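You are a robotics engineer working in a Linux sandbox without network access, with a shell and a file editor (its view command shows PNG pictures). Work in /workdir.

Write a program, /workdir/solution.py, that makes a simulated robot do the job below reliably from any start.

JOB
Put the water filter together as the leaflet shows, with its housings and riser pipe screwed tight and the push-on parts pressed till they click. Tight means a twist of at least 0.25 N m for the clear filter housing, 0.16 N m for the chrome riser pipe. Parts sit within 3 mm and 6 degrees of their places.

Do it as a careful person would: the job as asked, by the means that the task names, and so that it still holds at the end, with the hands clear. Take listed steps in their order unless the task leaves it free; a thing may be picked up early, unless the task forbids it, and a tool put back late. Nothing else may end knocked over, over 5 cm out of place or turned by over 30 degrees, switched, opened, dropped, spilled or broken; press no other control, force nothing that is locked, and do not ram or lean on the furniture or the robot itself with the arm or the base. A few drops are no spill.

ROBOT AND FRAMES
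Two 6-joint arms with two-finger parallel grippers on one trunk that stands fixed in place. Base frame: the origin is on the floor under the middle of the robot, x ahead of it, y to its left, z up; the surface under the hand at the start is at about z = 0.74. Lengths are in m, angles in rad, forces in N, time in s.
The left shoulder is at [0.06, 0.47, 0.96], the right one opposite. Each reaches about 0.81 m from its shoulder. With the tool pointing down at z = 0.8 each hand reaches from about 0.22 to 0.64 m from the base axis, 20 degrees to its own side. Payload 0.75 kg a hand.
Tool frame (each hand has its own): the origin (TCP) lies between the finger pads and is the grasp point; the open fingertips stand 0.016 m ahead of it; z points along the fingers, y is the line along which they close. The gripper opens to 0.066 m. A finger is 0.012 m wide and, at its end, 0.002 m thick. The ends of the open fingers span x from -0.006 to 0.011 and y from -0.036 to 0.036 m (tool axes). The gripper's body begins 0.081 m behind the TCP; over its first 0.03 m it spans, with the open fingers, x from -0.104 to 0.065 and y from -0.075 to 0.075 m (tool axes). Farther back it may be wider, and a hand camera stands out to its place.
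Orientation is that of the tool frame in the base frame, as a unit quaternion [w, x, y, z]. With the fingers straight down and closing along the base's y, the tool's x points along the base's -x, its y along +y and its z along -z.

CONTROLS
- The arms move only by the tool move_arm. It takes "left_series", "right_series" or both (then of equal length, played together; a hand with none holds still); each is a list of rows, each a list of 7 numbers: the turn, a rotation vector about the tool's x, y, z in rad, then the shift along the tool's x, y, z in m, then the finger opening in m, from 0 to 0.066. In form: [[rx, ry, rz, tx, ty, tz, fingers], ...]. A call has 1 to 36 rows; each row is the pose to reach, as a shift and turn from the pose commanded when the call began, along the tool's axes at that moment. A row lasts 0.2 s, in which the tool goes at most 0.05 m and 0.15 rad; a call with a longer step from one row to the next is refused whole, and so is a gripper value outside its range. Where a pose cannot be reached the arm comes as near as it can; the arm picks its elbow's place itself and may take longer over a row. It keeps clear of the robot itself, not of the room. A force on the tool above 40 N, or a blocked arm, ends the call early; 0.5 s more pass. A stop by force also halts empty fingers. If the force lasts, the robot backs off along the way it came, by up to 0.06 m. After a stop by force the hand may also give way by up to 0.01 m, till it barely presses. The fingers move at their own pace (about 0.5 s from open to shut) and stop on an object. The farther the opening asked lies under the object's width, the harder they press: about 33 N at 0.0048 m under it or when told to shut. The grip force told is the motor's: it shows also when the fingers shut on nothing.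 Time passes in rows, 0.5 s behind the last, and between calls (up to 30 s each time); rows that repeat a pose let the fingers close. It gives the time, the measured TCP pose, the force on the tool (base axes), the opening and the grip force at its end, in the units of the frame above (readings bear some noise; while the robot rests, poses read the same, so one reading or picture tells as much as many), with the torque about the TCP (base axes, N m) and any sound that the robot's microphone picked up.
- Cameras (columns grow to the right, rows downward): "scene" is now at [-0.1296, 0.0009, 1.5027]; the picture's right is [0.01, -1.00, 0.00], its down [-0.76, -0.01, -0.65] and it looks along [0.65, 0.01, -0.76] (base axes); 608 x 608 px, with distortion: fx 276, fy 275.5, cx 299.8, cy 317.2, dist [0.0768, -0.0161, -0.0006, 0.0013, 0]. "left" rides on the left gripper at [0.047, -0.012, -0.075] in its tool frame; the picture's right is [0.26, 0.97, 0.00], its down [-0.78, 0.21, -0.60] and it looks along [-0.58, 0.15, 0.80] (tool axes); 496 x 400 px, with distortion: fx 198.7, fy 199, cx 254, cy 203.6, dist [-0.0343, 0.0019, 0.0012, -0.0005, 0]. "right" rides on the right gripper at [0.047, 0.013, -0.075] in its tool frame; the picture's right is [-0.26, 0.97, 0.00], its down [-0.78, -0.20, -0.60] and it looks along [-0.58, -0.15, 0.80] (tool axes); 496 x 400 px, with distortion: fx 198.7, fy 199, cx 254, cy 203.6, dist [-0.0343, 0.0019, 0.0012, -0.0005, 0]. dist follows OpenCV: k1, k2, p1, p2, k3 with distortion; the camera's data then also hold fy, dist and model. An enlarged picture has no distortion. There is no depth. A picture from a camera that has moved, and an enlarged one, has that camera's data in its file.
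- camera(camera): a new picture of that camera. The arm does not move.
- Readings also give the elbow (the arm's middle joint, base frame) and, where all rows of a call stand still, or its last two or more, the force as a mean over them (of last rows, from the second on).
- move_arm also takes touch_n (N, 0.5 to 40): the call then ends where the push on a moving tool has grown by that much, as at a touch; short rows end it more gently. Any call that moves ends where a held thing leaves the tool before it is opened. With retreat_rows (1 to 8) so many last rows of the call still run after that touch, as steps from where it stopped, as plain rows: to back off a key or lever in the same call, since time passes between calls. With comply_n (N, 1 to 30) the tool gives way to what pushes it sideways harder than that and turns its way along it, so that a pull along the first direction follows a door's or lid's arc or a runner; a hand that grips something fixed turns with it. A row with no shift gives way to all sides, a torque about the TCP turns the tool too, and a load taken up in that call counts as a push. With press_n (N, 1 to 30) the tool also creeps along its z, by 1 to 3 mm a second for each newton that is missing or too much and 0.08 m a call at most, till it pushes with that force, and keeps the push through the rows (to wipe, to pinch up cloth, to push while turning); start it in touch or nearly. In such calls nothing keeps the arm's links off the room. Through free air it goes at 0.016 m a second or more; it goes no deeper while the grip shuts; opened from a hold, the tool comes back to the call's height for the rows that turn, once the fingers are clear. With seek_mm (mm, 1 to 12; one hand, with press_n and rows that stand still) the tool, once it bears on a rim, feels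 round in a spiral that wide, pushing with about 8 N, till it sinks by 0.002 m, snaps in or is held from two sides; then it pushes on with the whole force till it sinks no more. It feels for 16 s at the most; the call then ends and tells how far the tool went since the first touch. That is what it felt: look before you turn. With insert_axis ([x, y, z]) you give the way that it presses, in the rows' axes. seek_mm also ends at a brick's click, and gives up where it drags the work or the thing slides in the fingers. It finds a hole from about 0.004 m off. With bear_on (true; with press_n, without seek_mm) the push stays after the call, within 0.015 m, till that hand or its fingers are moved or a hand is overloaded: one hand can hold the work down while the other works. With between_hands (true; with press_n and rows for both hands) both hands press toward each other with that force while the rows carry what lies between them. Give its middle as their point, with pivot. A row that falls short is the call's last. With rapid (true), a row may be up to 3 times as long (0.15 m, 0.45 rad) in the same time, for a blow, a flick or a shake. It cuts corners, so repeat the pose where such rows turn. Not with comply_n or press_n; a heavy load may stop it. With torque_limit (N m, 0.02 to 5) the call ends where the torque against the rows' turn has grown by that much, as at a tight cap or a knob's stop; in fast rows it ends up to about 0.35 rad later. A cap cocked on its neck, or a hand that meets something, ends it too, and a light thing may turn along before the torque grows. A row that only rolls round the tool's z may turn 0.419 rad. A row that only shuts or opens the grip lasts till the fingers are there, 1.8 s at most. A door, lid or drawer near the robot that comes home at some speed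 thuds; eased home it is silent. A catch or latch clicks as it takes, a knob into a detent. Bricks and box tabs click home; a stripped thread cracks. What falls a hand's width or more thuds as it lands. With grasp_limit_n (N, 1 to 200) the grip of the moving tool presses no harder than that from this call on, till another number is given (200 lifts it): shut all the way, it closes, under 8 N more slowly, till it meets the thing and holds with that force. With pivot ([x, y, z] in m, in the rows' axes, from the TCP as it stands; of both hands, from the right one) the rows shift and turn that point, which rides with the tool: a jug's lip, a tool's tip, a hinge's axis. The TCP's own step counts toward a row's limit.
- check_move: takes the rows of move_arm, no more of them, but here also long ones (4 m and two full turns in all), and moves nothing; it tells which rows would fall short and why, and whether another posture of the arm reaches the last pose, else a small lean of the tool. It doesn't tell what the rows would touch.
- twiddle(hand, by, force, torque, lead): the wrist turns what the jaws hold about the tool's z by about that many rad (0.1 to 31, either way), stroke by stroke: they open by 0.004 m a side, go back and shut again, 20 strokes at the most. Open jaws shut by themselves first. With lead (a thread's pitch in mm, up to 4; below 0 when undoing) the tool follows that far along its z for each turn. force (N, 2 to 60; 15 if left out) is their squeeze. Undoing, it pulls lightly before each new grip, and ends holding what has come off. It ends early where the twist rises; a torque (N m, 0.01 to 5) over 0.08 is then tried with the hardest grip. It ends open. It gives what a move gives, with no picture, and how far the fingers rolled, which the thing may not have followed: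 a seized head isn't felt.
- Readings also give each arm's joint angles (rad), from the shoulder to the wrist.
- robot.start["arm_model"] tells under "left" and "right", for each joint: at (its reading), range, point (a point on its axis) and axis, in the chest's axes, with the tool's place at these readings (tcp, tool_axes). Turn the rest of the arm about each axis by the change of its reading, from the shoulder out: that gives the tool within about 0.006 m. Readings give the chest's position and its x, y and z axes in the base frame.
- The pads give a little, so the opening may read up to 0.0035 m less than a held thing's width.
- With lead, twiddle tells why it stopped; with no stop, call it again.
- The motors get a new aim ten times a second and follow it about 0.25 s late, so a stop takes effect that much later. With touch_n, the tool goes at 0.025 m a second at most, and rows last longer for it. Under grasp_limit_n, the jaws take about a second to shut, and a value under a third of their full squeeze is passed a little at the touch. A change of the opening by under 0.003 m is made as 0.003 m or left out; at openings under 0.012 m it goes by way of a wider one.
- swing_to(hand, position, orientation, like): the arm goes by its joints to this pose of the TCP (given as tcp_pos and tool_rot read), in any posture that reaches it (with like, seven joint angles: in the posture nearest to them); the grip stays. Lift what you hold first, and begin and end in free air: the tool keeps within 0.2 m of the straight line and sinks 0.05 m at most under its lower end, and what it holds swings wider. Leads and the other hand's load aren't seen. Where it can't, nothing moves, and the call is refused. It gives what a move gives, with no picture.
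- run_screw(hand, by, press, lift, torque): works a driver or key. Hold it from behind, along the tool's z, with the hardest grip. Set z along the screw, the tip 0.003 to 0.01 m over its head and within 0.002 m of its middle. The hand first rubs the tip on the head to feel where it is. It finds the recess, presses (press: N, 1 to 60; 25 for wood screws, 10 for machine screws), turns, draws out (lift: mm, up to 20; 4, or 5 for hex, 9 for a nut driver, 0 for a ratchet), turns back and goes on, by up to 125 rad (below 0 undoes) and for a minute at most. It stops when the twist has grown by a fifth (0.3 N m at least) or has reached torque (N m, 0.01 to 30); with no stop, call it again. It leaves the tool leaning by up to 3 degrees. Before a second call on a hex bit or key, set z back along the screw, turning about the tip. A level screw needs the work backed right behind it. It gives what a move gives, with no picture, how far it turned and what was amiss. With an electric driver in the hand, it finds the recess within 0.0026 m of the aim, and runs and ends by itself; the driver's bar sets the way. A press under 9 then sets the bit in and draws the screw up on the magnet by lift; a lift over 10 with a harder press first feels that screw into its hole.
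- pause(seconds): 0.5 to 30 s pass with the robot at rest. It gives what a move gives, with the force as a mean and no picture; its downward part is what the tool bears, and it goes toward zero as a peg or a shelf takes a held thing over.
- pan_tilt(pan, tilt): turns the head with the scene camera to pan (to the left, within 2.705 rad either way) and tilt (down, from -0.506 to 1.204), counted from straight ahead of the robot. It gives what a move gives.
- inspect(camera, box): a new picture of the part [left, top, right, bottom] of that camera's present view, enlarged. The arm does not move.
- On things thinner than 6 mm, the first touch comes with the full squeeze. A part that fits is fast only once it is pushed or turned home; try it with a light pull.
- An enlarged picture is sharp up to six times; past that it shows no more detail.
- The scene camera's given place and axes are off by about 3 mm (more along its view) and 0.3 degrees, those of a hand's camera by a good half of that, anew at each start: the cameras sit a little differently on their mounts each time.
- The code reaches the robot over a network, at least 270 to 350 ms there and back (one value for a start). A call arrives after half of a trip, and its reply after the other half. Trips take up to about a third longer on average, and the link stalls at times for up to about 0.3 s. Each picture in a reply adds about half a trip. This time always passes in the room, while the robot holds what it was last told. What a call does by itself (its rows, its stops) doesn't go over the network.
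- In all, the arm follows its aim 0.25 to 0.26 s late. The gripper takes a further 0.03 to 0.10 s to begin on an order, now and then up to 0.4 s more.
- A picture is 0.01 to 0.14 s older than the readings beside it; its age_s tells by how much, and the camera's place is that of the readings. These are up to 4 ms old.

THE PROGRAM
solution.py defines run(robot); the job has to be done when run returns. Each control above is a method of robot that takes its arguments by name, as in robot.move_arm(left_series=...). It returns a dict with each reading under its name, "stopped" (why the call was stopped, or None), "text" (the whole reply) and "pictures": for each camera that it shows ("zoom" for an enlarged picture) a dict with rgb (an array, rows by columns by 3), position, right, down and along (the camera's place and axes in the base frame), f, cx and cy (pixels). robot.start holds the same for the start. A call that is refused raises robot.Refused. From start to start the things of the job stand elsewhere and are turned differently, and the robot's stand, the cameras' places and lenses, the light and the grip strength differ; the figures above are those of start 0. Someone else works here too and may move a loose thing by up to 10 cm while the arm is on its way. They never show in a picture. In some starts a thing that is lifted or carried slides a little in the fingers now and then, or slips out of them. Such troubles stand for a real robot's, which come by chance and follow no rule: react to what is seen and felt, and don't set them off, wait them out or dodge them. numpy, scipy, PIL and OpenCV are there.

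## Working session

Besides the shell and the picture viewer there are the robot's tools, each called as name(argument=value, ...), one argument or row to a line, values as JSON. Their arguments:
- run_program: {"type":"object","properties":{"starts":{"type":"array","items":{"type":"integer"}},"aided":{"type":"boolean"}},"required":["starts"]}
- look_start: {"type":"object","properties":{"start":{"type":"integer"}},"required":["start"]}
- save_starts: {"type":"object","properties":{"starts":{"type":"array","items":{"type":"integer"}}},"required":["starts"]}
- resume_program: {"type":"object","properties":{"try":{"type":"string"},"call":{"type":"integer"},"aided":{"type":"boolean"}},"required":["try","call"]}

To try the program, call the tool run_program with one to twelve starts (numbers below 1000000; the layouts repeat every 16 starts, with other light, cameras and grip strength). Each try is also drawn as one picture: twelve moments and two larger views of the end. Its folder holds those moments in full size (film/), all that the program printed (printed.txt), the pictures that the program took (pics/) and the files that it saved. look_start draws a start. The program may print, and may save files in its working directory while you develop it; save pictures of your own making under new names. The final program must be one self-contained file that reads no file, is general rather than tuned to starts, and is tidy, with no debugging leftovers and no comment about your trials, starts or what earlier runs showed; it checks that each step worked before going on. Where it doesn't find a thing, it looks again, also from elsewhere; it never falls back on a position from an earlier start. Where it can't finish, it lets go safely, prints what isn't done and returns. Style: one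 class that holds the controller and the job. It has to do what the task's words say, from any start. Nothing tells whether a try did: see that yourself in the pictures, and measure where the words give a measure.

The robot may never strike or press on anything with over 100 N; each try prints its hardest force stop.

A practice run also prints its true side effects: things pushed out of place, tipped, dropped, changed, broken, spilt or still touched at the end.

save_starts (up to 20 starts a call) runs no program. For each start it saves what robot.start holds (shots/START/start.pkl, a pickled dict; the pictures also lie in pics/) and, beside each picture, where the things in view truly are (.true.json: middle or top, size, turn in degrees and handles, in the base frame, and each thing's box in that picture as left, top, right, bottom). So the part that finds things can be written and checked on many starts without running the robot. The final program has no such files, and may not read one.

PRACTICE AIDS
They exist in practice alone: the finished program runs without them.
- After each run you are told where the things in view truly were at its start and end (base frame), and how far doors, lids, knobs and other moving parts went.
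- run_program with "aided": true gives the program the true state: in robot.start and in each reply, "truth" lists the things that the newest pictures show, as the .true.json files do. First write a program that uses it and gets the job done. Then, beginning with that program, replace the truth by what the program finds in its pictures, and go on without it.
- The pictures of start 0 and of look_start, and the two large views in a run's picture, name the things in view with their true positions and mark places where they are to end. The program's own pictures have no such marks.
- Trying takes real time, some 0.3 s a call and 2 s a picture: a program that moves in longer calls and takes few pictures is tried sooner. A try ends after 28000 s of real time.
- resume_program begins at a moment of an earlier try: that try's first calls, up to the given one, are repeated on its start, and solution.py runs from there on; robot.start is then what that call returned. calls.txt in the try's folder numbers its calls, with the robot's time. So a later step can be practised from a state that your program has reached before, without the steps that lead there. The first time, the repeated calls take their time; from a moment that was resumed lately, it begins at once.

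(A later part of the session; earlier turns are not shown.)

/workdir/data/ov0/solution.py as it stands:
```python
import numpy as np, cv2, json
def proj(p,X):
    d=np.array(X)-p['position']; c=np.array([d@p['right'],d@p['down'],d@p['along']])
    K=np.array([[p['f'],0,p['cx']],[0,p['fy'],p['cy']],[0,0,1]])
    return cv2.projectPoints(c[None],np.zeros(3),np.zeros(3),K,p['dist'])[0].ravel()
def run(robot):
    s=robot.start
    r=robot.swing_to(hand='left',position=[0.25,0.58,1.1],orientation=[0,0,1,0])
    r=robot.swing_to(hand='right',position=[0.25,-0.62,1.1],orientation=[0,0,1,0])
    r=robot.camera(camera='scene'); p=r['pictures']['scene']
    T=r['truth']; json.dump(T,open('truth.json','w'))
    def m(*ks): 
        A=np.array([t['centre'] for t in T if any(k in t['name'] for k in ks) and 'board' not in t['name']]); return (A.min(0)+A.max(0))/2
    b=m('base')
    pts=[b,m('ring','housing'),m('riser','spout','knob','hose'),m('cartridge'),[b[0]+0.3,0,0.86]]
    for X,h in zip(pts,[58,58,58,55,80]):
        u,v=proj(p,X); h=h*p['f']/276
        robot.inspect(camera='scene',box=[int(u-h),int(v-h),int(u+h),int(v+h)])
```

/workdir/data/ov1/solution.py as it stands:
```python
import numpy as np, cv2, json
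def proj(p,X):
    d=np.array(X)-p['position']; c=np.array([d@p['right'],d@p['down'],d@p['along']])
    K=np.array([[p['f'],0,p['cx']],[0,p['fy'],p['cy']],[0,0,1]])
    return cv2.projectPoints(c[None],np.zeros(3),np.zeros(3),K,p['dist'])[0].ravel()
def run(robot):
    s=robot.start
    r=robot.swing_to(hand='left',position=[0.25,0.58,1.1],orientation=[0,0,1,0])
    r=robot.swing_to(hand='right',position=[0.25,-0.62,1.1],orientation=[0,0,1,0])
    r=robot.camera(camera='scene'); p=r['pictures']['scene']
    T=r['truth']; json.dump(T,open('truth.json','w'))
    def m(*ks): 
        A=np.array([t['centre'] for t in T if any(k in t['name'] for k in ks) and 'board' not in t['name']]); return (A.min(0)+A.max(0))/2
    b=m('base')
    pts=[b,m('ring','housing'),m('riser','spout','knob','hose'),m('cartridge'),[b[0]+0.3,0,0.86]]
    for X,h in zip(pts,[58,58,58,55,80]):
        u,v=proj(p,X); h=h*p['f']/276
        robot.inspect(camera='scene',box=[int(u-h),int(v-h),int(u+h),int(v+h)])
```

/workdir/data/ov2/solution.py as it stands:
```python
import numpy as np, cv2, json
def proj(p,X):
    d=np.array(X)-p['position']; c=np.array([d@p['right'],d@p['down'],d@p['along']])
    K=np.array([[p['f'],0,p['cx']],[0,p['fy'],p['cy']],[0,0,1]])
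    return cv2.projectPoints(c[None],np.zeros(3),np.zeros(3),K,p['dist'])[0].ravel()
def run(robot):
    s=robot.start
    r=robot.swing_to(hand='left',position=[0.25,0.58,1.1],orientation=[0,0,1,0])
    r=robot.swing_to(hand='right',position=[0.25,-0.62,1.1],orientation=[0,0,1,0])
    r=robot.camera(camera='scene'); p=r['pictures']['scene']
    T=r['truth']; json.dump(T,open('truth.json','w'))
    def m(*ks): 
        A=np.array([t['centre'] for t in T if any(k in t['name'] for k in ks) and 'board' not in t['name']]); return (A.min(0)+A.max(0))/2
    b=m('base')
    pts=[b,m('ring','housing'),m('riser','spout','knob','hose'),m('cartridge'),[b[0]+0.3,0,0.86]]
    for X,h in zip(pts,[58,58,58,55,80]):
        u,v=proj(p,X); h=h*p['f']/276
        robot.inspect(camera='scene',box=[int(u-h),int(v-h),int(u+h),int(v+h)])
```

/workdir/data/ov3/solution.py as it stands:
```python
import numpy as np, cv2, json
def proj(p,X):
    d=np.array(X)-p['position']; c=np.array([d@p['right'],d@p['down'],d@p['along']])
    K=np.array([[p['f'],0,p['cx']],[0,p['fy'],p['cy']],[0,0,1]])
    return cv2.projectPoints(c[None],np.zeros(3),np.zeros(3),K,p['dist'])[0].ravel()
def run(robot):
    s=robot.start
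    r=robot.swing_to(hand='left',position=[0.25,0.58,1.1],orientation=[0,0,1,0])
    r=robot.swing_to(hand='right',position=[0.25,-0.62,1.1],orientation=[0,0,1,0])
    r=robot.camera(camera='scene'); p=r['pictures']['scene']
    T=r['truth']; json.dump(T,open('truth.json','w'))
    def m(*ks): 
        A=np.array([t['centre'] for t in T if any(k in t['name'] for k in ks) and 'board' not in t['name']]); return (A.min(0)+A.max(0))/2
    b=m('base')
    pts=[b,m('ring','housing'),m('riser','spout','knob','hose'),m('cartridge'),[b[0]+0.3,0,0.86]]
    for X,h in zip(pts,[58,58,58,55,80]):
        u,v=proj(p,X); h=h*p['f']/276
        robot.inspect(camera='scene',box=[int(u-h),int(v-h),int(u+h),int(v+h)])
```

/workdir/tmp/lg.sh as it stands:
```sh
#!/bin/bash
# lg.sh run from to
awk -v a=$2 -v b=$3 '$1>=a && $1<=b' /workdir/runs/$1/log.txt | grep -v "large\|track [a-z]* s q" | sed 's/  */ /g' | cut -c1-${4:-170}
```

run_program(
  starts=[67,61,64,68,70,72,74,75,79,82],
  aided=true,
)

```text
start 67: the program ran to its end; ended at 3037 s after 1965 calls; force stops 0; side effects: none; picture: runs/053_start67/film.png
truly, at the start (base frame, m): white filter base middle [0.57, -0.076, 0.764], turned 25.0 degrees; red seal ring middle [0.496, 0.364, 0.757], turned 78.0 degrees; white sediment cartridge middle [0.674, -0.414, 0.788], turned -72.0 degrees; red seal ring middle [0.479, 0.287, 0.757], turned 78.0 degrees; black carbon cartridge middle [0.811, -0.38, 0.78], turned -66.0 degrees; red seal ring middle [0.463, 0.211, 0.757], turned 78.0 degrees; green mineral cartridge middle [0.665, -0.345, 0.788], turned 172.0 degrees; clear filter housing middle [0.608, 0.352, 0.776], turned -76.0 degrees; clear filter housing middle [0.606, 0.26, 0.793],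 turned 78.0 degrees; clear filter housing middle [0.565, 0.195, 0.774], turned 15.0 degrees; chrome riser pipe middle [0.51, -0.252, 0.759], turned 135.0 degrees; chrome swivel spout middle [0.431, -0.435, 0.758], turned -137.0 degrees; blue tap knob middle [0.48, -0.32, 0.756], turned 158.0 degrees; orange hose connector middle [0.605, -0.361, 0.757], turned 47.0 degrees; green housing board middle [0.548, 0.272, 0.747], turned -102.0 degrees
truly, at the end (base frame, m): white filter base middle [0.512, -0.01, 0.764], turned 55.0 degrees; red seal ring middle [0.468, -0.075, 0.772], turned 4.0 degrees; white sediment cartridge middle [0.467, -0.074, 0.81], turned -16.0 degrees; red seal ring middle [0.513, -0.011, 0.772], turned 8.0 degrees; black carbon cartridge middle [0.512, -0.01, 0.81], turned -56.0 degrees; red seal ring middle [0.557, 0.054, 0.772], turned 39.0 degrees; green mineral cartridge middle [0.557, 0.055, 0.81], turned -100.0 degrees; clear filter housing middle [0.467, -0.074, 0.827], turned -122.0 degrees; clear filter housing middle [0.607, 0.26, 0.793], turned 78.0 degrees; clear filter housing middle [0.566, 0.193, 0.774], turned -56.0 degrees; chrome riser pipe middle [0.511, -0.252, 0.759], turned 98.0 degrees; chrome swivel spout middle [0.431, -0.435, 0.758], turned -137.0 degrees; blue tap knob middle [0.48, -0.32, 0.756], turned 158.0 degrees; orange hose connector middle [0.607, -0.363, 0.757], turned -41.0 degrees
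Trying again: the housing doesn't get tight.
Trying again: the housing doesn't get tight.
Trying again: the housing doesn't get tight.
Trying again: the housing doesn't get tight.
Trying again: the housing doesn't get tight.
Trying again: the housing doesn't get tight.
Trying again: the housing doesn't get tight.
Trying again: the housing doesn't get tight.
Trying again: the housing doesn't get tight.
Trying again: the housing doesn't get tight.
Trying again: the housing doesn't get tight.
Trying again: the housing doesn't get tight.
Trying again: the housing doesn't get tight.
Trying again: the housing doesn't get tight.
Trying again: the housing doesn't get tight.
Trying again: the housing doesn't get tight.
Not fitted: housing, housing, housing, connector, riser, spout, knob.

start 61: the program ran to its end; ended at 1678 s after 898 calls; force stops 0; side effects: none; picture: runs/053_start61/film.png
truly, at the start (base frame, m): white filter base middle [0.437, 0.008, 0.764], turned 147.0 degrees; red seal ring middle [0.365, 0.361, 0.757], turned 95.0 degrees; white sediment cartridge middle [0.741, -0.304, 0.78], turned -41.0 degrees; red seal ring middle [0.371, 0.284, 0.757], turned 95.0 degrees; black carbon cartridge middle [0.522, -0.293, 0.788], turned 120.0 degrees; red seal ring middle [0.377, 0.206, 0.757], turned 95.0 degrees; green mineral cartridge middle [0.561, -0.211, 0.788], turned -80.0 degrees; clear filter housing middle [0.471, 0.369, 0.774], turned -46.0 degrees; clear filter housing middle [0.501, 0.294, 0.793], turned 95.0 degrees; clear filter housing middle [0.507, 0.216, 0.793], turned 95.0 degrees; chrome riser pipe middle [0.553, -0.387, 0.759], turned -41.0 degrees; chrome swivel spout middle [0.417, -0.347, 0.757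], turned 138.0 degrees; blue tap knob middle [0.391, -0.215, 0.756], turned -137.0 degrees; orange hose connector middle [0.332, -0.145, 0.749], turned 103.0 degrees; beige cartridge board middle [0.437, -0.279, 0.751], turned -90.0 degrees; green housing board middle [0.441, 0.289, 0.747], turned -85.0 degrees
truly, at the end (base frame, m): white filter base middle [0.436, 0.009, 0.764], turned 147.0 degrees; red seal ring middle [0.37, 0.052, 0.772], turned -60.0 degrees; white sediment cartridge middle [0.501, -0.034, 0.81], turned 60.0 degrees; red seal ring middle [0.436, 0.008, 0.772], turned 12.0 degrees; black carbon cartridge middle [0.436, 0.008, 0.81], turned 66.0 degrees; red seal ring middle [0.501, -0.034, 0.772], turned 23.0 degrees; green mineral cartridge middle [0.371, 0.051, 0.81], turned -65.0 degrees; clear filter housing middle [0.37, 0.051, 0.819], turned 70.0 degrees; clear filter housing middle [0.436, 0.009, 0.819], turned -4.0 degrees; clear filter housing middle [0.502, -0.033, 0.819], turned -33.0 degrees; chrome riser pipe middle [0.32, 0.084, 0.814], turned -137.0 degrees; chrome swivel spout middle [0.333, 0.104, 0.865], turned 147.0 degrees; blue tap knob middle [0.32, 0.084, 0.882], turned 160.0 degrees; orange hose connector middle [0.55, -0.065, 0.794], turned -56.0 degrees
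The water filter is assembled.

start 64: the program ran to its end; ended at 1882 s after 1042 calls; force stops 0; side effects: none; picture: runs/053_start64/film.png
truly, at the start (base frame, m): white filter base middle [0.436, 0.074, 0.764], turned -168.0 degrees; red seal ring middle [0.362, 0.417, 0.757], turned 101.0 degrees; white sediment cartridge middle [0.511, -0.276, 0.788], turned 48.0 degrees; red seal ring middle [0.377, 0.34, 0.757], turned 101.0 degrees; black carbon cartridge middle [0.573, -0.324, 0.788], turned 89.0 degrees; red seal ring middle [0.391, 0.264, 0.757], turned 101.0 degrees; green mineral cartridge middle [0.632, -0.121, 0.78], turned 44.0 degrees; clear filter housing middle [0.457, 0.421, 0.774], turned -16.0 degrees; clear filter housing middle [0.505, 0.365, 0.793], turned 101.0 degrees; clear filter housing middle [0.481, 0.295, 0.774], turned 90.0 degrees; chrome riser pipe middle [0.441, -0.253, 0.759], turned -98.0 degrees; chrome swivel spout middle [0.388, -0.354, 0.757], turned -108.0 degrees; blue tap knob middle [0.47, -0.336, 0.756], turned 130.0 degrees; orange hose connector middle [0.49, -0.22, 0.757], turned 30.0 degrees; green housing board middle [0.446, 0.353, 0.747], turned -79.0 degrees; beige cartridge board middle [0.445, -0.275, 0.751], turned -90.0 degrees
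truly, at the end (base frame, m): white filter base middle [0.433, 0.085, 0.764], turned -163.0 degrees; red seal ring middle [0.359, 0.062, 0.772], turned -126.0 degrees; white sediment cartridge middle [0.508, 0.109, 0.81], turned 171.0 degrees; red seal ring middle [0.432, 0.086, 0.772], turned -35.0 degrees; black carbon cartridge middle [0.433, 0.086, 0.81], turned 62.0 degrees; red seal ring middle [0.507, 0.108, 0.772], turned 24.0 degrees; green mineral cartridge middle [0.359, 0.062, 0.81], turned 32.0 degrees; clear filter housing middle [0.433, 0.085, 0.819], turned 62.0 degrees; clear filter housing middle [0.507, 0.108, 0.819], turned -8.0 degrees; clear filter housing middle [0.358, 0.062, 0.819], turned -137.0 degrees; chrome riser pipe middle [0.301, 0.045, 0.814], turned -121.0 degrees; chrome swivel spout middle [0.293, 0.068, 0.865], turned -162.0 degrees; blue tap knob middle [0.301, 0.045, 0.882], turned 148.0 degrees
The water filter is assembled.

start 68: the program ran to its end; ended at 2285 s after 1338 calls; force stops 0; side effects: none; picture: runs/053_start68/film.png
truly, at the start (base frame, m): white filter base middle [0.535, -0.057, 0.764], turned -168.0 degrees; red seal ring middle [0.398, 0.327, 0.757], turned 90.0 degrees; white sediment cartridge middle [0.566, -0.345, 0.788], turned -151.0 degrees; red seal ring middle [0.398, 0.249, 0.757], turned 90.0 degrees; black carbon cartridge middle [0.608, -0.468, 0.788], turned -157.0 degrees; red seal ring middle [0.399, 0.171, 0.757], turned 90.0 degrees; green mineral cartridge middle [0.681, -0.245, 0.78], turned 32.0 degrees; clear filter housing middle [0.528, 0.328, 0.793], turned 90.0 degrees; clear filter housing middle [0.528, 0.25, 0.793], turned 90.0 degrees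; clear filter housing middle [0.529, 0.172, 0.793], turned 90.0 degrees; chrome riser pipe middle [0.517, -0.285, 0.761], turned 74.0 degrees; chrome swivel spout middle [0.489, -0.456, 0.757], turned 164.0 degrees; blue tap knob middle [0.372, -0.392, 0.756], turned 168.0 degrees; orange hose connector middle [0.446, -0.384, 0.757], turned -71.0 degrees; beige cartridge board middle [0.49, -0.372, 0.751], turned -92.0 degrees; green housing board middle [0.468, 0.249, 0.747], turned -90.0 degrees
truly, at the end (base frame, m): white filter base middle [0.507, -0.001, 0.764], turned -144.0 degrees; red seal ring middle [0.57, 0.045, 0.772], turned 42.0 degrees; white sediment cartridge middle [0.57, 0.046, 0.81], turned -39.0 degrees; red seal ring middle [0.507, 0.0, 0.772], turned 9.0 degrees; black carbon cartridge middle [0.507, -0.001, 0.81], turned -166.0 degrees; red seal ring middle [0.445, -0.047, 0.772], turned 64.0 degrees; green mineral cartridge middle [0.445, -0.047, 0.81], turned 8.0 degrees; clear filter housing middle [0.507, -0.001, 0.819], turned 143.0 degrees; clear filter housing middle [0.444, -0.047, 0.819], turned -11.0 degrees; clear filter housing middle [0.57, 0.046, 0.819], turned -28.0 degrees; chrome riser pipe middle [0.396, -0.083, 0.814], turned 131.0 degrees; chrome swivel spout middle [0.382, -0.063, 0.865], turned -143.0 degrees; blue tap knob middle [0.396, -0.083, 0.882], turned 68.0 degrees; orange hose connector middle [0.616, 0.08, 0.794], turned 105.0 degrees
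Trying again: the connector doesn't go on its seat.
The water filter is assembled.

start 70: the program ran to its end; ended at 1662 s after 960 calls; force stops 0; side effects: none; picture: runs/053_start70/film.png
truly, at the start (base frame, m): white filter base middle [0.372, 0.029, 0.764], turned -112.0 degrees; red seal ring middle [0.299, 0.423, 0.757], turned 88.0 degrees; white sediment cartridge middle [0.485, -0.203, 0.788], turned 96.0 degrees; red seal ring middle [0.297, 0.345, 0.757], turned 88.0 degrees; black carbon cartridge middle [0.583, -0.177, 0.78], turned 4.0 degrees; red seal ring middle [0.294, 0.267, 0.757], turned 88.0 degrees; green mineral cartridge middle [0.508, -0.128, 0.78], turned -63.0 degrees; clear filter housing middle [0.429, 0.419, 0.793], turned 88.0 degrees; clear filter housing middle [0.427, 0.341, 0.793], turned 88.0 degrees; clear filter housing middle [0.424, 0.263, 0.793], turned 88.0 degrees; chrome riser pipe middle [0.328, -0.297, 0.759], turned 53.0 degrees; chrome swivel spout middle [0.383, -0.248, 0.757], turned -38.0 degrees; blue tap knob middle [0.375, -0.395, 0.756], turned 9.0 degrees; orange hose connector middle [0.399, -0.307, 0.757], turned 154.0 degrees; green housing board middle [0.367, 0.343, 0.747], turned -92.0 degrees; beige cartridge board middle [0.359, -0.293, 0.751], turned -89.0 degrees
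truly, at the end (base frame, m): white filter base middle [0.371, 0.028, 0.764], turned -112.0 degrees; red seal ring middle [0.401, 0.1, 0.772], turned -148.0 degrees; white sediment cartridge middle [0.401, 0.101, 0.81], turned 58.0 degrees; red seal ring middle [0.37, 0.028, 0.772], turned -44.0 degrees; black carbon cartridge middle [0.37, 0.028, 0.81], turned 27.0 degrees; red seal ring middle [0.341, -0.044, 0.772], turned 4.0 degrees; green mineral cartridge middle [0.341, -0.044, 0.81], turned 65.0 degrees; clear filter housing middle [0.341, -0.044, 0.819], turned -31.0 degrees; clear filter housing middle [0.371, 0.028, 0.819], turned -91.0 degrees; clear filter housing middle [0.4, 0.1, 0.819], turned -46.0 degrees; chrome riser pipe middle [0.318, -0.1, 0.814], turned -59.0 degrees; chrome swivel spout middle [0.296, -0.09, 0.865], turned -113.0 degrees; blue tap knob middle [0.318, -0.1, 0.882], turned -73.0 degrees; orange hose connector middle [0.422, 0.154, 0.794], turned 35.0 degrees; green housing board middle [0.367, 0.343, 0.747], turned -92.0 degrees
The water filter is assembled.

start 72: the program ran to its end; ended at 2147 s after 1318 calls; force stops 0; side effects: none; picture: runs/053_start72/film.png
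truly, at the start (base frame, m): white filter base middle [0.48, -0.066, 0.764], turned 160.0 degrees; red seal ring middle [0.38, 0.377, 0.757], turned 82.0 degrees; white sediment cartridge middle [0.704, -0.374, 0.78], turned 69.0 degrees; red seal ring middle [0.369, 0.3, 0.757], turned 82.0 degrees; black carbon cartridge middle [0.629, -0.218, 0.78], turned -23.0 degrees; red seal ring middle [0.359, 0.223, 0.757], turned 82.0 degrees; green mineral cartridge middle [0.654, -0.293, 0.754], turned 95.0 degrees; clear filter housing middle [0.509, 0.36, 0.793], turned 82.0 degrees; clear filter housing middle [0.452, 0.294, 0.774], turned 1.0 degrees; clear filter housing middle [0.487, 0.205, 0.793], turned 82.0 degrees; chrome riser pipe middle [0.476, -0.257, 0.759], turned -146.0 degrees; chrome swivel spout middle [0.404, -0.383, 0.757], turned 97.0 degrees; blue tap knob middle [0.362, -0.278, 0.756], turned 11.0 degrees; orange hose connector middle [0.317, -0.401, 0.757], turned 137.0 degrees; beige cartridge board middle [0.445, -0.325, 0.751], turned -90.0 degrees; green housing board middle [0.439, 0.291, 0.747], turned -98.0 degrees
truly, at the end (base frame, m): white filter base middle [0.477, -0.071, 0.764], turned 163.0 degrees; red seal ring middle [0.551, -0.094, 0.772], turned -13.0 degrees; white sediment cartridge middle [0.551, -0.095, 0.81], turned 67.0 degrees; red seal ring middle [0.477, -0.071, 0.772], turned -27.0 degrees; black carbon cartridge middle [0.478, -0.071, 0.81], turned -35.0 degrees; red seal ring middle [0.402, -0.047, 0.772], turned 62.0 degrees; green mineral cartridge middle [0.403, -0.047, 0.81], turned -50.0 degrees; clear filter housing middle [0.477, -0.071, 0.819], turned -15.0 degrees; clear filter housing middle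 [0.551, -0.095, 0.819], turned -7.0 degrees; clear filter housing middle [0.403, -0.048, 0.819], turned -66.0 degrees; chrome riser pipe middle [0.345, -0.03, 0.814], turned 172.0 degrees; chrome swivel spout middle [0.352, -0.007, 0.865], turned 164.0 degrees; blue tap knob middle [0.345, -0.03, 0.882], turned 68.0 degrees
Trying again: the left arm fell short.
The water filter is assembled.

start 74: the program ran to its end; ended at 2078 s after 1195 calls; force stops 0; side effects: none; picture: runs/053_start74/film.png
truly, at the start (base frame, m): white filter base middle [0.462, 0.039, 0.764], turned 23.0 degrees; red seal ring middle [0.361, 0.455, 0.757], turned 91.0 degrees; white sediment cartridge middle [0.646, -0.173, 0.78], turned 114.0 degrees; red seal ring middle [0.362, 0.377, 0.757], turned 91.0 degrees; black carbon cartridge middle [0.534, -0.128, 0.78], turned -10.0 degrees; red seal ring middle [0.364, 0.299, 0.757], turned 91.0 degrees; green mineral cartridge middle [0.54, -0.208, 0.788], turned 108.0 degrees; clear filter housing middle [0.451, 0.451, 0.774], turned -179.0 degrees; clear filter housing middle [0.462, 0.379, 0.774], turned 163.0 degrees; clear filter housing middle [0.494, 0.301, 0.793], turned 91.0 degrees; chrome riser pipe middle [0.316, -0.314, 0.759], turned -11.0 degrees; chrome swivel spout middle [0.318, -0.409, 0.757], turned -39.0 degrees; blue tap knob middle [0.392, -0.339, 0.756], turned -38.0 degrees; orange hose connector middle [0.319, -0.196, 0.76], turned -174.0 degrees; beige cartridge board middle [0.422, -0.311, 0.751], turned -89.0 degrees
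truly, at the end (base frame, m): white filter base middle [0.446, 0.075, 0.764], turned 38.0 degrees; red seal ring middle [0.384, 0.027, 0.772], turned 125.0 degrees; white sediment cartridge middle [0.385, 0.028, 0.81], turned 92.0 degrees; red seal ring middle [0.446, 0.075, 0.772], turned 113.0 degrees; black carbon cartridge middle [0.446, 0.075, 0.81], turned 27.0 degrees; red seal ring middle [0.507, 0.123, 0.772], turned 113.0 degrees; green mineral cartridge middle [0.507, 0.123, 0.81], turned 102.0 degrees; clear filter housing middle [0.446, 0.075, 0.819], turned 131.0 degrees; clear filter housing middle [0.384, 0.027, 0.819], turned -137.0 degrees; clear filter housing middle [0.507, 0.123, 0.819], turned 4.0 degrees; chrome riser pipe middle [0.554, 0.16, 0.814], turned -42.0 degrees; chrome swivel spout middle [0.569, 0.141, 0.865], turned 38.0 degrees; blue tap knob middle [0.554, 0.16, 0.882], turned -104.0 degrees; orange hose connector middle [0.338, -0.008, 0.794], turned -58.0 degrees
The water filter is assembled.

start 75: the program ran to its end; ended at 1910 s after 1057 calls; force stops 0; side effects: none; picture: runs/053_start75/film.png
truly, at the start (base frame, m): white filter base middle [0.475, 0.081, 0.764], turned -134.0 degrees; red seal ring middle [0.37, 0.479, 0.757], turned 88.0 degrees; white sediment cartridge middle [0.522, -0.192, 0.788], turned 70.0 degrees; red seal ring middle [0.368, 0.401, 0.757], turned 88.0 degrees; black carbon cartridge middle [0.52, -0.305, 0.788], turned -75.0 degrees; red seal ring middle [0.365, 0.323, 0.757], turned 87.0 degrees; green mineral cartridge middle [0.676, -0.268, 0.78], turned 105.0 degrees; clear filter housing middle [0.5, 0.475, 0.793], turned 88.0 degrees; clear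 filter housing middle [0.498, 0.397, 0.793], turned 88.0 degrees; clear filter housing middle [0.445, 0.338, 0.774], turned 136.0 degrees; chrome riser pipe middle [0.35, -0.314, 0.759], turned -174.0 degrees; chrome swivel spout middle [0.345, -0.22, 0.757], turned -35.0 degrees; blue tap knob middle [0.444, -0.241, 0.756], turned -41.0 degrees; orange hose connector middle [0.533, -0.355, 0.76], turned -9.0 degrees; green housing board middle [0.438, 0.399, 0.747], turned -92.0 degrees; beige cartridge board middle [0.439, -0.242, 0.751], turned -87.0 degrees
truly, at the end (base frame, m): white filter base middle [0.474, 0.08, 0.764], turned -134.0 degrees; red seal ring middle [0.529, 0.136, 0.772], turned -64.0 degrees; white sediment cartridge middle [0.528, 0.136, 0.81], turned 87.0 degrees; red seal ring middle [0.474, 0.081, 0.772], turned 1.0 degrees; black carbon cartridge middle [0.474, 0.08, 0.81], turned -118.0 degrees; red seal ring middle [0.419, 0.025, 0.772], turned -3.0 degrees; green mineral cartridge middle [0.42, 0.025, 0.81], turned 106.0 degrees; clear filter housing middle [0.528, 0.136, 0.819], turned -21.0 degrees; clear filter housing middle [0.419, 0.025, 0.819], turned 9.0 degrees; clear filter housing middle [0.474, 0.08, 0.819], turned 26.0 degrees; chrome riser pipe middle [0.377, -0.018, 0.814], turned 141.0 degrees; chrome swivel spout middle [0.36, -0.001, 0.865], turned -134.0 degrees; blue tap knob middle [0.377, -0.018, 0.882], turned -43.0 degrees; orange hose connector middle [0.569, 0.178, 0.794], turned 87.0 degrees; green housing board middle [0.438, 0.399, 0.747], turned -92.0 degrees
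Trying again: the knob isn't in the fingers.
The water filter is assembled.

start 79: the program ran to its end; ended at 1927 s after 1079 calls; force stops 0; side effects: none; picture: runs/053_start79/film.png
truly, at the start (base frame, m): white filter base middle [0.454, 0.082, 0.764], turned 76.0 degrees; red seal ring middle [0.375, 0.463, 0.757], turned 90.0 degrees; white sediment cartridge middle [0.622, -0.123, 0.78], turned -87.0 degrees; red seal ring middle [0.375, 0.385, 0.757], turned 90.0 degrees; black carbon cartridge middle [0.536, -0.289, 0.788], turned 83.0 degrees; red seal ring middle [0.375, 0.307, 0.757], turned 90.0 degrees; green mineral cartridge middle [0.723, -0.221, 0.78], turned -40.0 degrees; clear filter housing middle [0.505, 0.463, 0.793], turned 90.0 degrees; clear filter housing middle [0.466, 0.39, 0.774], turned 57.0 degrees; clear filter housing middle [0.505, 0.307, 0.793], turned 90.0 degrees; chrome riser pipe middle [0.474, -0.168, 0.759], turned -131.0 degrees; chrome swivel spout middle [0.323, -0.32, 0.758], turned 86.0 degrees; blue tap knob middle [0.38, -0.259, 0.756], turned 56.0 degrees; orange hose connector middle [0.437, -0.286, 0.757], turned 143.0 degrees; green housing board middle [0.445, 0.385, 0.747], turned -90.0 degrees; beige cartridge board middle [0.43, -0.23, 0.751], turned -94.0 degrees
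truly, at the end (base frame, m): white filter base middle [0.453, 0.083, 0.764], turned 76.0 degrees; red seal ring middle [0.472, 0.158, 0.772], turned 144.0 degrees; white sediment cartridge middle [0.435, 0.008, 0.81], turned -13.0 degrees; red seal ring middle [0.452, 0.083, 0.772], turned -17.0 degrees; black carbon cartridge middle [0.453, 0.083, 0.81], turned 82.0 degrees; red seal ring middle [0.435, 0.008, 0.772], turned 44.0 degrees; green mineral cartridge middle [0.473, 0.159, 0.81], turned 4.0 degrees; clear filter housing middle [0.453, 0.083, 0.819], turned -5.0 degrees; clear filter housing middle [0.472, 0.158, 0.819], turned 55.0 degrees; clear filter housing middle [0.434, 0.007, 0.819], turned -6.0 degrees; chrome riser pipe middle [0.487, 0.217, 0.814], turned -93.0 degrees; chrome swivel spout middle [0.51, 0.21, 0.865], turned 73.0 degrees; blue tap knob middle [0.487, 0.217, 0.882], turned 129.0 degrees; orange hose connector middle [0.42, -0.049, 0.794], turned -57.0 degrees
The water filter is assembled.

start 82: the program ran to its end; ended at 2186 s after 1356 calls; force stops 0; side effects: none; picture: runs/053_start82/film.png
truly, at the start (base frame, m): white filter base middle [0.521, -0.017, 0.764], turned -5.0 degrees; red seal ring middle [0.426, 0.35, 0.757], turned 85.0 degrees; white sediment cartridge middle [0.563, -0.3, 0.788], turned -119.0 degrees; red seal ring middle [0.419, 0.273, 0.757], turned 85.0 degrees; black carbon cartridge middle [0.611, -0.398, 0.788], turned 16.0 degrees; red seal ring middle [0.412, 0.195, 0.757], turned 85.0 degrees; green mineral cartridge middle [0.672, -0.162, 0.78], turned 89.0 degrees; clear filter housing middle [0.555, 0.338, 0.793], turned 85.0 degrees; clear filter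 housing middle [0.548, 0.261, 0.793], turned 85.0 degrees; clear filter housing middle [0.501, 0.203, 0.774], turned 35.0 degrees; chrome riser pipe middle [0.516, -0.36, 0.759], turned -17.0 degrees; chrome swivel spout middle [0.334, -0.276, 0.754], turned 158.0 degrees; blue tap knob middle [0.434, -0.231, 0.756], turned 99.0 degrees; orange hose connector middle [0.374, -0.242, 0.757], turned -100.0 degrees; green housing board middle [0.488, 0.266, 0.747], turned -95.0 degrees
truly, at the end (base frame, m): white filter base middle [0.498, -0.04, 0.764], turned -43.0 degrees; red seal ring middle [0.556, -0.093, 0.772], turned 94.0 degrees; white sediment cartridge middle [0.441, 0.012, 0.81], turned -102.0 degrees; red seal ring middle [0.441, 0.011, 0.772], turned 76.0 degrees; black carbon cartridge middle [0.499, -0.04, 0.81], turned 19.0 degrees; red seal ring middle [0.499, -0.04, 0.772], turned 13.0 degrees; green mineral cartridge middle [0.556, -0.093, 0.81], turned 152.0 degrees; clear filter housing middle [0.498, -0.04, 0.819], turned 112.0 degrees; clear filter housing middle [0.441, 0.012, 0.819], turned 37.0 degrees; clear filter housing middle [0.556, -0.093, 0.819], turned 67.0 degrees; chrome riser pipe middle [0.6, -0.134, 0.814], turned -116.0 degrees; chrome swivel spout middle [0.583, -0.151, 0.865], turned -43.0 degrees; blue tap knob middle [0.6, -0.134, 0.882], turned 12.0 degrees; orange hose connector middle [0.398, 0.052, 0.794], turned 14.0 degrees
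The water filter is assembled.
```

```bash
cd /workdir && cp bak/solution_050.py solution.py; python tmp/dg.py 053 | grep -v unsettled | cut -c1-150; grep -n "housing" runs/053_start67/log.txt | grep -v "locate\|large" | head -24 | sed 's/  */ /g' | cut -c1-230
```

```text
053_start61 1678.3 END cpu 95 mem 237 undone [] | h5 h5 h8 r0
   riL riL riL blR whR grR hoL hoL hoL coR riR spR knR
053_start64 1881.4 END cpu 102 mem 232 undone [] | h5 h7 h6 r-2
   riL riL riL whR blR grR hoL hoL hoL coR>14 coL riR spR knR
053_start67 3036.7 END cpu 133 mem 243 undone ['housing', 'housing', 'housing', 'c |
   DRAG riL riL riL grR whR blR5 hoL
   454 MISHAP the housing doesn't get tight
   769 MISHAP the housing doesn't get tight
053_start68 2284.7 END cpu 120 mem 245 undone [] | h21 h33 h63 r17
   DRAG riL riL riL whR blR grR hoL hoL hoL coR>5 coL coL riR spR knR
   994 MISHAP the connector doesn't go on its seat
053_start70 1662.1 END cpu 104 mem 237 undone [] | h6 h23 h20 r0
   riL riL riL whR blR grR hoL hoL hoL coR>7 coL riR spR PUSH knR
053_start72 2146.8 END cpu 118 mem 240 undone [] | h6 h70 h20 r0
   riL riL riL6 riL5 whR blR grR hoL hoL hoL> hoR coR>6 coR riR spR knR
   174 STOP move_arm None | left hand out of reach, approached as far as the arm can: row 2 (row 2: joint 2 at it
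   175 MISHAP the left arm fell short
053_start74 2077.3 END cpu 112 mem 233 undone [] | h21 h5 h21 r14
   DRAG riL riL riL blR whR grR hoL hoL4 hoL4 coR riR> riL spR>7 spL4 knR> knL
053_start75 1909.3 END cpu 108 mem 247 undone [] | h6 h7 h6 r0
   riL riL riL blR grR whR> whL hoL hoL hoL> hoL coR>5 coL riR spR4 knR knR
   1006 MISHAP the knob isn't in the fingers
053_start79 1927.2 END cpu 133 mem 233 undone [] | h20 h5 h7 r-1
   riL riL riL blR whR grR> grL hoL hoL hoL coR riR> riL spR> spL knR> knL
053_start82 2185.9 END cpu 121 mem 232 undone [] | h21 h6 h21 r-1
   DRAG DRAG riL riL riL>4 riR blR grR whR hoL hoL hoL> hoR coR riR spR>7 spR knR
123: 297 466.2 === ADVANCE housing cpu 48 ([0.512, -0.01, 0.764], 55.0)
124: 297 466.2 PLAN housing -0.078 left 0.7 lean0.8d az0.0 z66 spin -1.57 0.4s
126: 300 475.8 track housing ls q0.47 n159 off [-15 -3 -7] [-6. -2.9 2.1] d=[ 1.8 -1.3 0.3] tilt 89/89 
129: 307 487.9 insert left housing -1.5707963267948966
130: 314 502.7 track housing slr q0.41 n166 off [-12 8 0] [ 1.4 -0.2 0.5] d=[ 0.1 -0.2 -0.4] tilt 0/0 [-78. -1. 175.] t0 y80
131: 319 507.9 track housing slr q0.43 n165 off [ 2 -1 0] [-0.4 -0.1 0.4] d=[-0. -0.5 -0.6] tilt 0/1 [-77. 1. 161.] t1 y80
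132: 324 513.6 track housing slr q0.44 n159 off [ 0 -5 0] [-0.7 0.3 -0.4] d=[0.3 0.2 0.5] tilt 0/1 [-78. 2. 95.] t1 y80
133: 329 522.5 lower left housing 
135: 335 531.5 secure housing
136: 335 531.5 seat_of housing 0.0425
137: 338 531.5 track housing slr q0.45 n209 off [ 3 -4 0] [-0.4 -0.1 -8.2] d=[-0.1 0. 0.8] tilt 0/0 [-78. 0. 79.] t0 y81
138: 338 531.5 turn housing 17.8
141: 387 673.8 turned housing dz 8.5 twist |0.01| |-0.01| |-0.01| |0.04| |-0.02| |-0.12| |0.02| |-0.00|
142: 387 673.8 turn housing 9
145: 454 778.8 turned housing dz 0.5 twist |0.01| -0.02 -0.0 -0.03 -0.0 -0.05 -0.04 -0.11 -0.05 -0.07 -0.07 -0.08 -0.1 |-0.06| -0.01 0.01 -0.0 -0.02 -0.02 -0.03 0.03 -0.06 -0.04 -0.05 -0.02 -0.03 |-0.01| 0.03 0.02 -0.02 -0.0 0.03 
146: 454 778.8 MISHAP the housing doesn't get tight
151: 464 783.5 review housing
152: 464 783.5 seat_of housing 0.0335
153: 465 783.5 track housing s q0.51 n89 off [-1 8 0] [0.4 0.6 1.1] d=[-0.3 -0.4 1.1] tilt 0/0 [-77. -0. 79.] t0 y-9
155: 465 783.5 track housing s q0.47 n91 off [0 1 2] [ 0.2 -2.1 -0.2] d=[ 1.6 -0.1 -1.4] tilt 91/91 
156: 465 783.5 track housing s q0.39 n85 off [-2 0 0] [-0.7 -0.7 0. ] d=[ 0.8 -1.3 0.1] tilt 0/0 
161: 465 783.5 === ADVANCE housing cpu 59 ([0.512, -0.01, 0.764], 55.0)
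162: 465 783.5 secure housing
163: 465 783.5 turn housing 9
```

```bash
cd /workdir && sed -n '/    def plan_strokes/,/    def check(self/p' prog/f_job.py
```

```text
    def plan_strokes(self, part, how):
        """The best way to turn a fitted part: hand, grasp, the heading where a stroke begins, and its length."""
        maps, options = obstacles(self.things(part)), []
        foot = at(*part.pose[:3, 3])
        for hand, lean, roll in product(HANDS, LEANS[:7], (0, PI)):
            grasp = hold(how.z, lean, roll, how.reach)
            if in_gripper(apply(inv(grasp), part.shape.hull), how.width + 0.003, 0.001 * (how.width > 0.02)).any():
                continue
            headings = bearing(foot[:3, 3] - SHOULDER[hand]) + np.arange(-27, 28) * 0.1
            tools = foot @ rz(headings) @ grasp
            costs = self.effort(hand, tools, how.width, maps)
            costs[1:][abs(np.diff(self.joints(hand, tools), axis=0)).max(1) > 0.3] = np.inf
            cost, first, last = best_stretch(costs, (3, 5, 7, 10, 14, 18, 24, 32, 44))
            options.append((cost + lean, hand, grasp, headings[last], headings[last] - headings[first]))
        cost, *best = min(options, key=lambda option: option[0])
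        if cost == np.inf:
            raise RuntimeError(f"no hand has room to turn the {part.kind}")
        return best

    def twist(self, hand):
        """The clockwise torque about the vertical that the hand exerts, from the part of it along the tool."""
        along = self.tool(hand)[:3, 2]
        return (along @ self.reading[hand + "_moment"] + 0.03) / along[2]

    def turn(self, step, how, angle):
        """Turns a fitted part clockwise, stroke by stroke, by angle or till it is tight. Gives whether it is."""
        part, peaks, opening = step.part, [0], how.width + PLAY + 0.004
        hand, grasp, start, longest = self.plan_strokes(part, how)

        def tools(turned):
            return at(*apply(self.base(), part.seat[:3, 3])) @ rz(start - turned) @ grasp

        self.arms[hand].opening = min(opening, WIDE)
        self.travel(hand, self.backed(hand, tools(0)))
        self.views_of_seat(part.pose[:3, 3], 0.2)
        self.doubt_base(0.003)
        self.settle(hand, self.backed(hand, tools(0), 0.035), 0.002)
        self.move(hand, tools(0), 0.01)
        while True:
            if len(peaks) % 4 == 0:
                self.sight(self.picture("scene", self.base()[:3, 3], 0.36))
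                self.doubt_base(0.002)
            self.settle(hand, tools(0), 0.0015, 2)
            self.grip(hand, 0, how.squeeze)
            if not self.grips(hand, how.width):
                raise RuntimeError(f"the {part.kind} isn't between the fingers")
            span = min(angle, longest)
            arc = np.linspace(0, span, int(span / 0.1) + 2)
            peaks.append(0)
            for piece in np.array_split(arc[1:], len(arc) // 2 if how.tight else 1):
                self.follow(hand, self.joints(hand, at(z=-step.pitch * piece / 2 / PI) @ tools(piece)))
                peaks[-1] = max(peaks[-1], self.twist(hand) / how.tight) if how.tight else 0
                if peaks[-1] > BEYOND_DOUBT:
                    break
            angle, step.turned = angle - piece[-1] * (peaks[-1] <= 1), step.turned + piece[-1]
            part.seat = part.seat @ rz(-piece[-1])
            part.seat[2, 3] = max(part.seat[2, 3] - step.pitch * piece[-1] / 2 / PI, step.seat)
            tight = sum(peak > BEYOND_DOUBT for peak in peaks[-6:]) == 3 or min(peaks[-7:]) > 1
            if tight or angle < 0.02:
                self.let_go(hand, how.width)
                return tight
            self.relax(hand)
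            self.grip(hand, opening)
            self.follow(hand, self.joints(hand, tools(arc[arc < piece[-1]][::-1])), learn=0.3)

    def seat_of(self, step, z):
        """Where a part is on the base, if it is on its seat with its foot near the height z. Else None."""
        part = step.part
        part.seat[2, 3] = z
        for hand in (None, nearest_hand(apply(self.base(), part.seat[:3, 3]))):
            point = apply(self.base() @ part.seat, part.shape.centre / 2)
            if hand:
                self.look(hand, point, 0.2, leans=(0.6, 0.9))
            views = self.screen(self.views_of_seat(point, 0.2), part)
            found = track(views, part.shape, self.base() @ part.seat, resting_prior(0.0015, 0.003, 0.03, 0.15))
            seat = inv(self.base()) @ found.pose
            if found.quality > 0.25 and norm(seat[:2, 3] - [step.x, 0]) < 0.0028 and seat[2, 2] > np.cos(0.09):
                return seat
        return None

    def check(self, step, z):
```

```bash
cd /workdir && tmp/lg.sh 053_start67 324 340 200; grep "turned housing\|track housing" runs/053_start67/log.txt | sed 's/  */ /g' | awk '$1>460' | grep -v "tilt 9\|tilt 0/0 $" | cut -c1-150 | head -40; sed -n 329,337p runs/053_start67/calls.txt; grep -A3 "lower left housing" runs/053_start61/log.txt | sed 's/  */ /g' | cut -c1-120 | head -8
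```

```text
 324 513.6 track housing slr q0.44 n159 off [ 0 -5 0] [-0.7 0.3 -0.4] d=[0.3 0.2 0.5] tilt 0/1 [-78. 2. 95.] t1 y80
 329 522.5 lower left housing 
 331 525.7 press 3 dz [ 2.5 -1.8 2.2] F [ 4.7 -8.2 6.8] op 0.0491
 335 531.5 secure housing
 335 531.5 seat_of housing 0.0425
 338 531.5 track housing slr q0.45 n209 off [ 3 -4 0] [-0.4 -0.1 -8.2] d=[-0.1 0. 0.8] tilt 0/0 [-78. 0. 79.] t0 y81
 338 531.5 turn housing 17.8
 338 531.5 strokes right lean0.2d az0.0 z63 2.4
 465 783.5 track housing s q0.51 n89 off [-1 8 0] [0.4 0.6 1.1] d=[-0.3 -0.4 1.1] tilt 0/0 [-77. -0. 79.] t0 y-9
 550 924.6 turned housing dz 0.0 twist |-0.07| 0.01 -0.02 -0.02 -0.04 -0.05 -0.01 -0.03 -0.03 |-0.09| 0.04 -0.02 -0.01 0.01 -0.0 0.0 0.02 -0.03 |0.00|
 561 929.3 track housing s q0.50 n91 off [ 1 10 0] [ 0.1 -0.9 1. ] d=[-0.5 0.1 1. ] tilt 0/0 [-78. -1. 79.] t0 y-164
 659 1084.4 turned housing dz 0.0 twist |-0.02| -0.01 -0.01 -0.03 -0.03 0.01 -0.07 |-0.03| -0.02 -0.0 -0.02 -0.02 0.04 0.12 |0.00| -0.07 0.04 -0.0 0.0
 670 1089.2 track housing s q0.51 n91 off [1 6 0] [0.2 0.8 0.6] d=[ 0.5 -0.1 0.6] tilt 0/0 [-77. 1. 79.] t0 y44
 769 1246.3 turned housing dz 0.0 twist |-0.05| 0.0 -0.03 -0.11 0.03 -0.07 -0.05 |-0.06| 0.05 -0.0 0.06 -0.01 -0.02 -0.01 |-0.02| 0.1 -0.03 -0.05 -0.0
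 780 1250.9 track housing s q0.50 n89 off [0 5 0] [0.5 0.7 1.2] d=[-0.2 -0.3 1.2] tilt 0/0 [-77. -0. 79.] t0 y-108
 877 1404.8 turned housing dz 0.0 twist |-0.05| 0.03 0.07 0.15 -0.06 0.04 -0.01 |-0.13| 0.06 0.05 0.07 -0.06 -0.15 -0.1 |-0.07| -0.0 0.07 -0.01 -0.08 
 888 1409.5 track housing s q0.51 n90 off [2 6 0] [0.4 0.3 1.4] d=[-0.3 -0.6 1.4] tilt 0/0 [-77. -0. 79.] t0 y95
 986 1567.5 turned housing dz 0.0 twist |-0.03| -0.07 -0.14 -0.11 -0.11 0.0 0.02 |0.02| -0.07 -0.12 -0.11 -0.05 -0.01 0.02 |0.09| -0.1 -0.13 -0.08 -0.
 997 1573.6 track housing s q0.52 n91 off [0 8 0] [ 0.3 -0. 1.1] d=[-0.3 0. 1.1] tilt 0/0 [-78. -1. 79.] t0 y-62
1095 1728.8 turned housing dz 0.0 twist |-0.17| -0.11 -0.12 0.03 0.03 -0.03 -0.03 |0.06| -0.13 -0.2 -0.09 0.04 0.04 0.0 |0.01| -0.17 -0.15 0.02 -0.01 
1106 1733.7 track housing s q0.52 n91 off [ 0 10 0] [-0. -0.6 0.2] d=[ 0.3 -0.5 0.2] tilt 0/0 [-78. 0. 79.] t0 y137
1172 1853.0 turned housing dz 0.0 twist |-0.02| -0.02 -0.01 -0.05 -0.05 -0.05 -0.02 0.02 -0.05 -0.01 0.06 0.09 0.14 0.03 0.16 0.01 -0.03 0.13 0.09 0.0
1183 1859.9 track housing s q0.48 n89 off [ 3 10 0] [-0.1 -0.4 0.3] d=[ 0.2 -0.3 0.3] tilt 0/0 [-78. 0. 79.] t0 y-13
1249 1977.1 turned housing dz 0.0 twist |-0.05| -0.06 -0.05 0.01 -0.0 0.01 0.01 0.09 0.0 -0.02 0.06 -0.06 -0.01 -0.02 0.02 -0.04 -0.05 0.06 -0.01 -0.0
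1260 1983.0 track housing s q0.50 n88 off [0 6 0] [0.3 0.6 0.7] d=[-0.4 -0.4 0.7] tilt 0/0 [-77. -0. 79.] t0 y-168
1326 2094.9 turned housing dz 0.0 twist |-0.00| -0.08 0.22 0.03 0.24 0.11 0.13 -0.0 0.07 0.04 0.1 0.02 0.01 0.04 -0.02 0.14 -0.01 0.05 |-0.03| -0.01 -
1337 2099.7 track housing s q0.52 n89 off [1 6 0] [0.4 0. 1.2] d=[-0.2 0.1 1.2] tilt 0/0 [-78. -1. 79.] t0 y38
1451 2273.5 turned housing dz 0.0 twist |-0.04| 0.03 0.08 -0.0 -0.05 |-0.04| 0.09 0.08 -0.02 -0.01 |-0.12| 0.09 0.01 -0.03 -0.04 |-0.03| 0.07 0.09 -0.
1462 2278.0 track housing s q0.51 n90 off [0 4 0] [ 0.6 -0. 1.5] d=[-1.1 0. 1.5] tilt 0/0 [-77. -1. 79.] t0 y-117
1562 2436.1 turned housing dz 0.0 twist |-0.01| 0.1 0.06 0.12 0.09 0.17 0.16 |-0.04| 0.12 0.15 0.15 0.17 0.16 0.22 |-0.04| 0.0 0.07 0.11 0.15 0.09 0.0
1573 2441.0 track housing s q0.51 n89 off [-1 8 0] [0.4 0.9 1. ] d=[-0.2 -0. 1. ] tilt 0/0 [-77. -0. 79.] t0 y88
1638 2551.5 turned housing dz 0.0 twist |-0.07| -0.01 -0.06 -0.05 -0.01 -0.01 -0.02 -0.04 0.03 -0.02 -0.03 -0.02 -0.01 -0.02 0.0 -0.03 -0.01 -0.06 |-0
1649 2556.2 track housing s q0.50 n90 off [1 5 0] [ 0.5 -0.1 1.6] d=[-1.1 -0.1 1.6] tilt 0/0 [-77. -1. 79.] t0 y-66
1760 2726.0 turned housing dz 0.0 twist |-0.06| 0.03 0.05 0.03 -0.0 |-0.04| 0.05 0.04 0.08 -0.02 |-0.08| 0.04 0.04 0.09 -0.1 |-0.01| 0.11 0.06 -0.02 0
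1771 2730.7 track housing s q0.52 n88 off [0 3 0] [0.6 0.1 1.6] d=[-1. 0.2 1.6] tilt 0/0 [-77. -1. 79.] t0 y136
1842 2852.2 turned housing dz 0.0 twist |-0.11| -0.05 -0.06 -0.03 -0.05 -0.05 0.0 -0.03 -0.06 -0.09 -0.07 -0.1 -0.11 -0.09 |0.03| 0.02 0.0 -0.02 -0.02
1853 2856.9 track housing s q0.52 n88 off [ 0 10 0] [0.2 0.8 0.8] d=[-0.5 0.8 0.8] tilt 0/0 [-78. -1. 79.] t0 y-17
1964 3030.2 turned housing dz 0.0 twist |-0.01| -0.03 0.04 -0.01 -0.05 |-0.08| 0.07 -0.02 0.05 0.01 |-0.14| 0.05 0.04 0.01 0.04 |0.02| 0.09 0.03 -0.06
329 522.5 s move_arm
330 523.8 s move_arm
331 525.7 s move_arm
332 527.0 s move_arm
333 528.3 s move_arm
334 529.6 s move_arm
335 531.5 s move_arm
336 531.9 s inspect
337 532.5 s inspect
 283 465.9 lower left housing 
 285 469.2 press 3 dz [ 0.7 -0.3 0.6] F [-2.6 4.5 8. ] op 0.0493
 289 475.0 secure housing
 289 475.0 seat_of housing 0.0425
--
 417 723.8 lower left housing 
 419 726.9 press 3 dz [ 0.1 -0.1 0.7] F [-7.4 7.9 7.3] op 0.05
 423 732.8 secure housing
```

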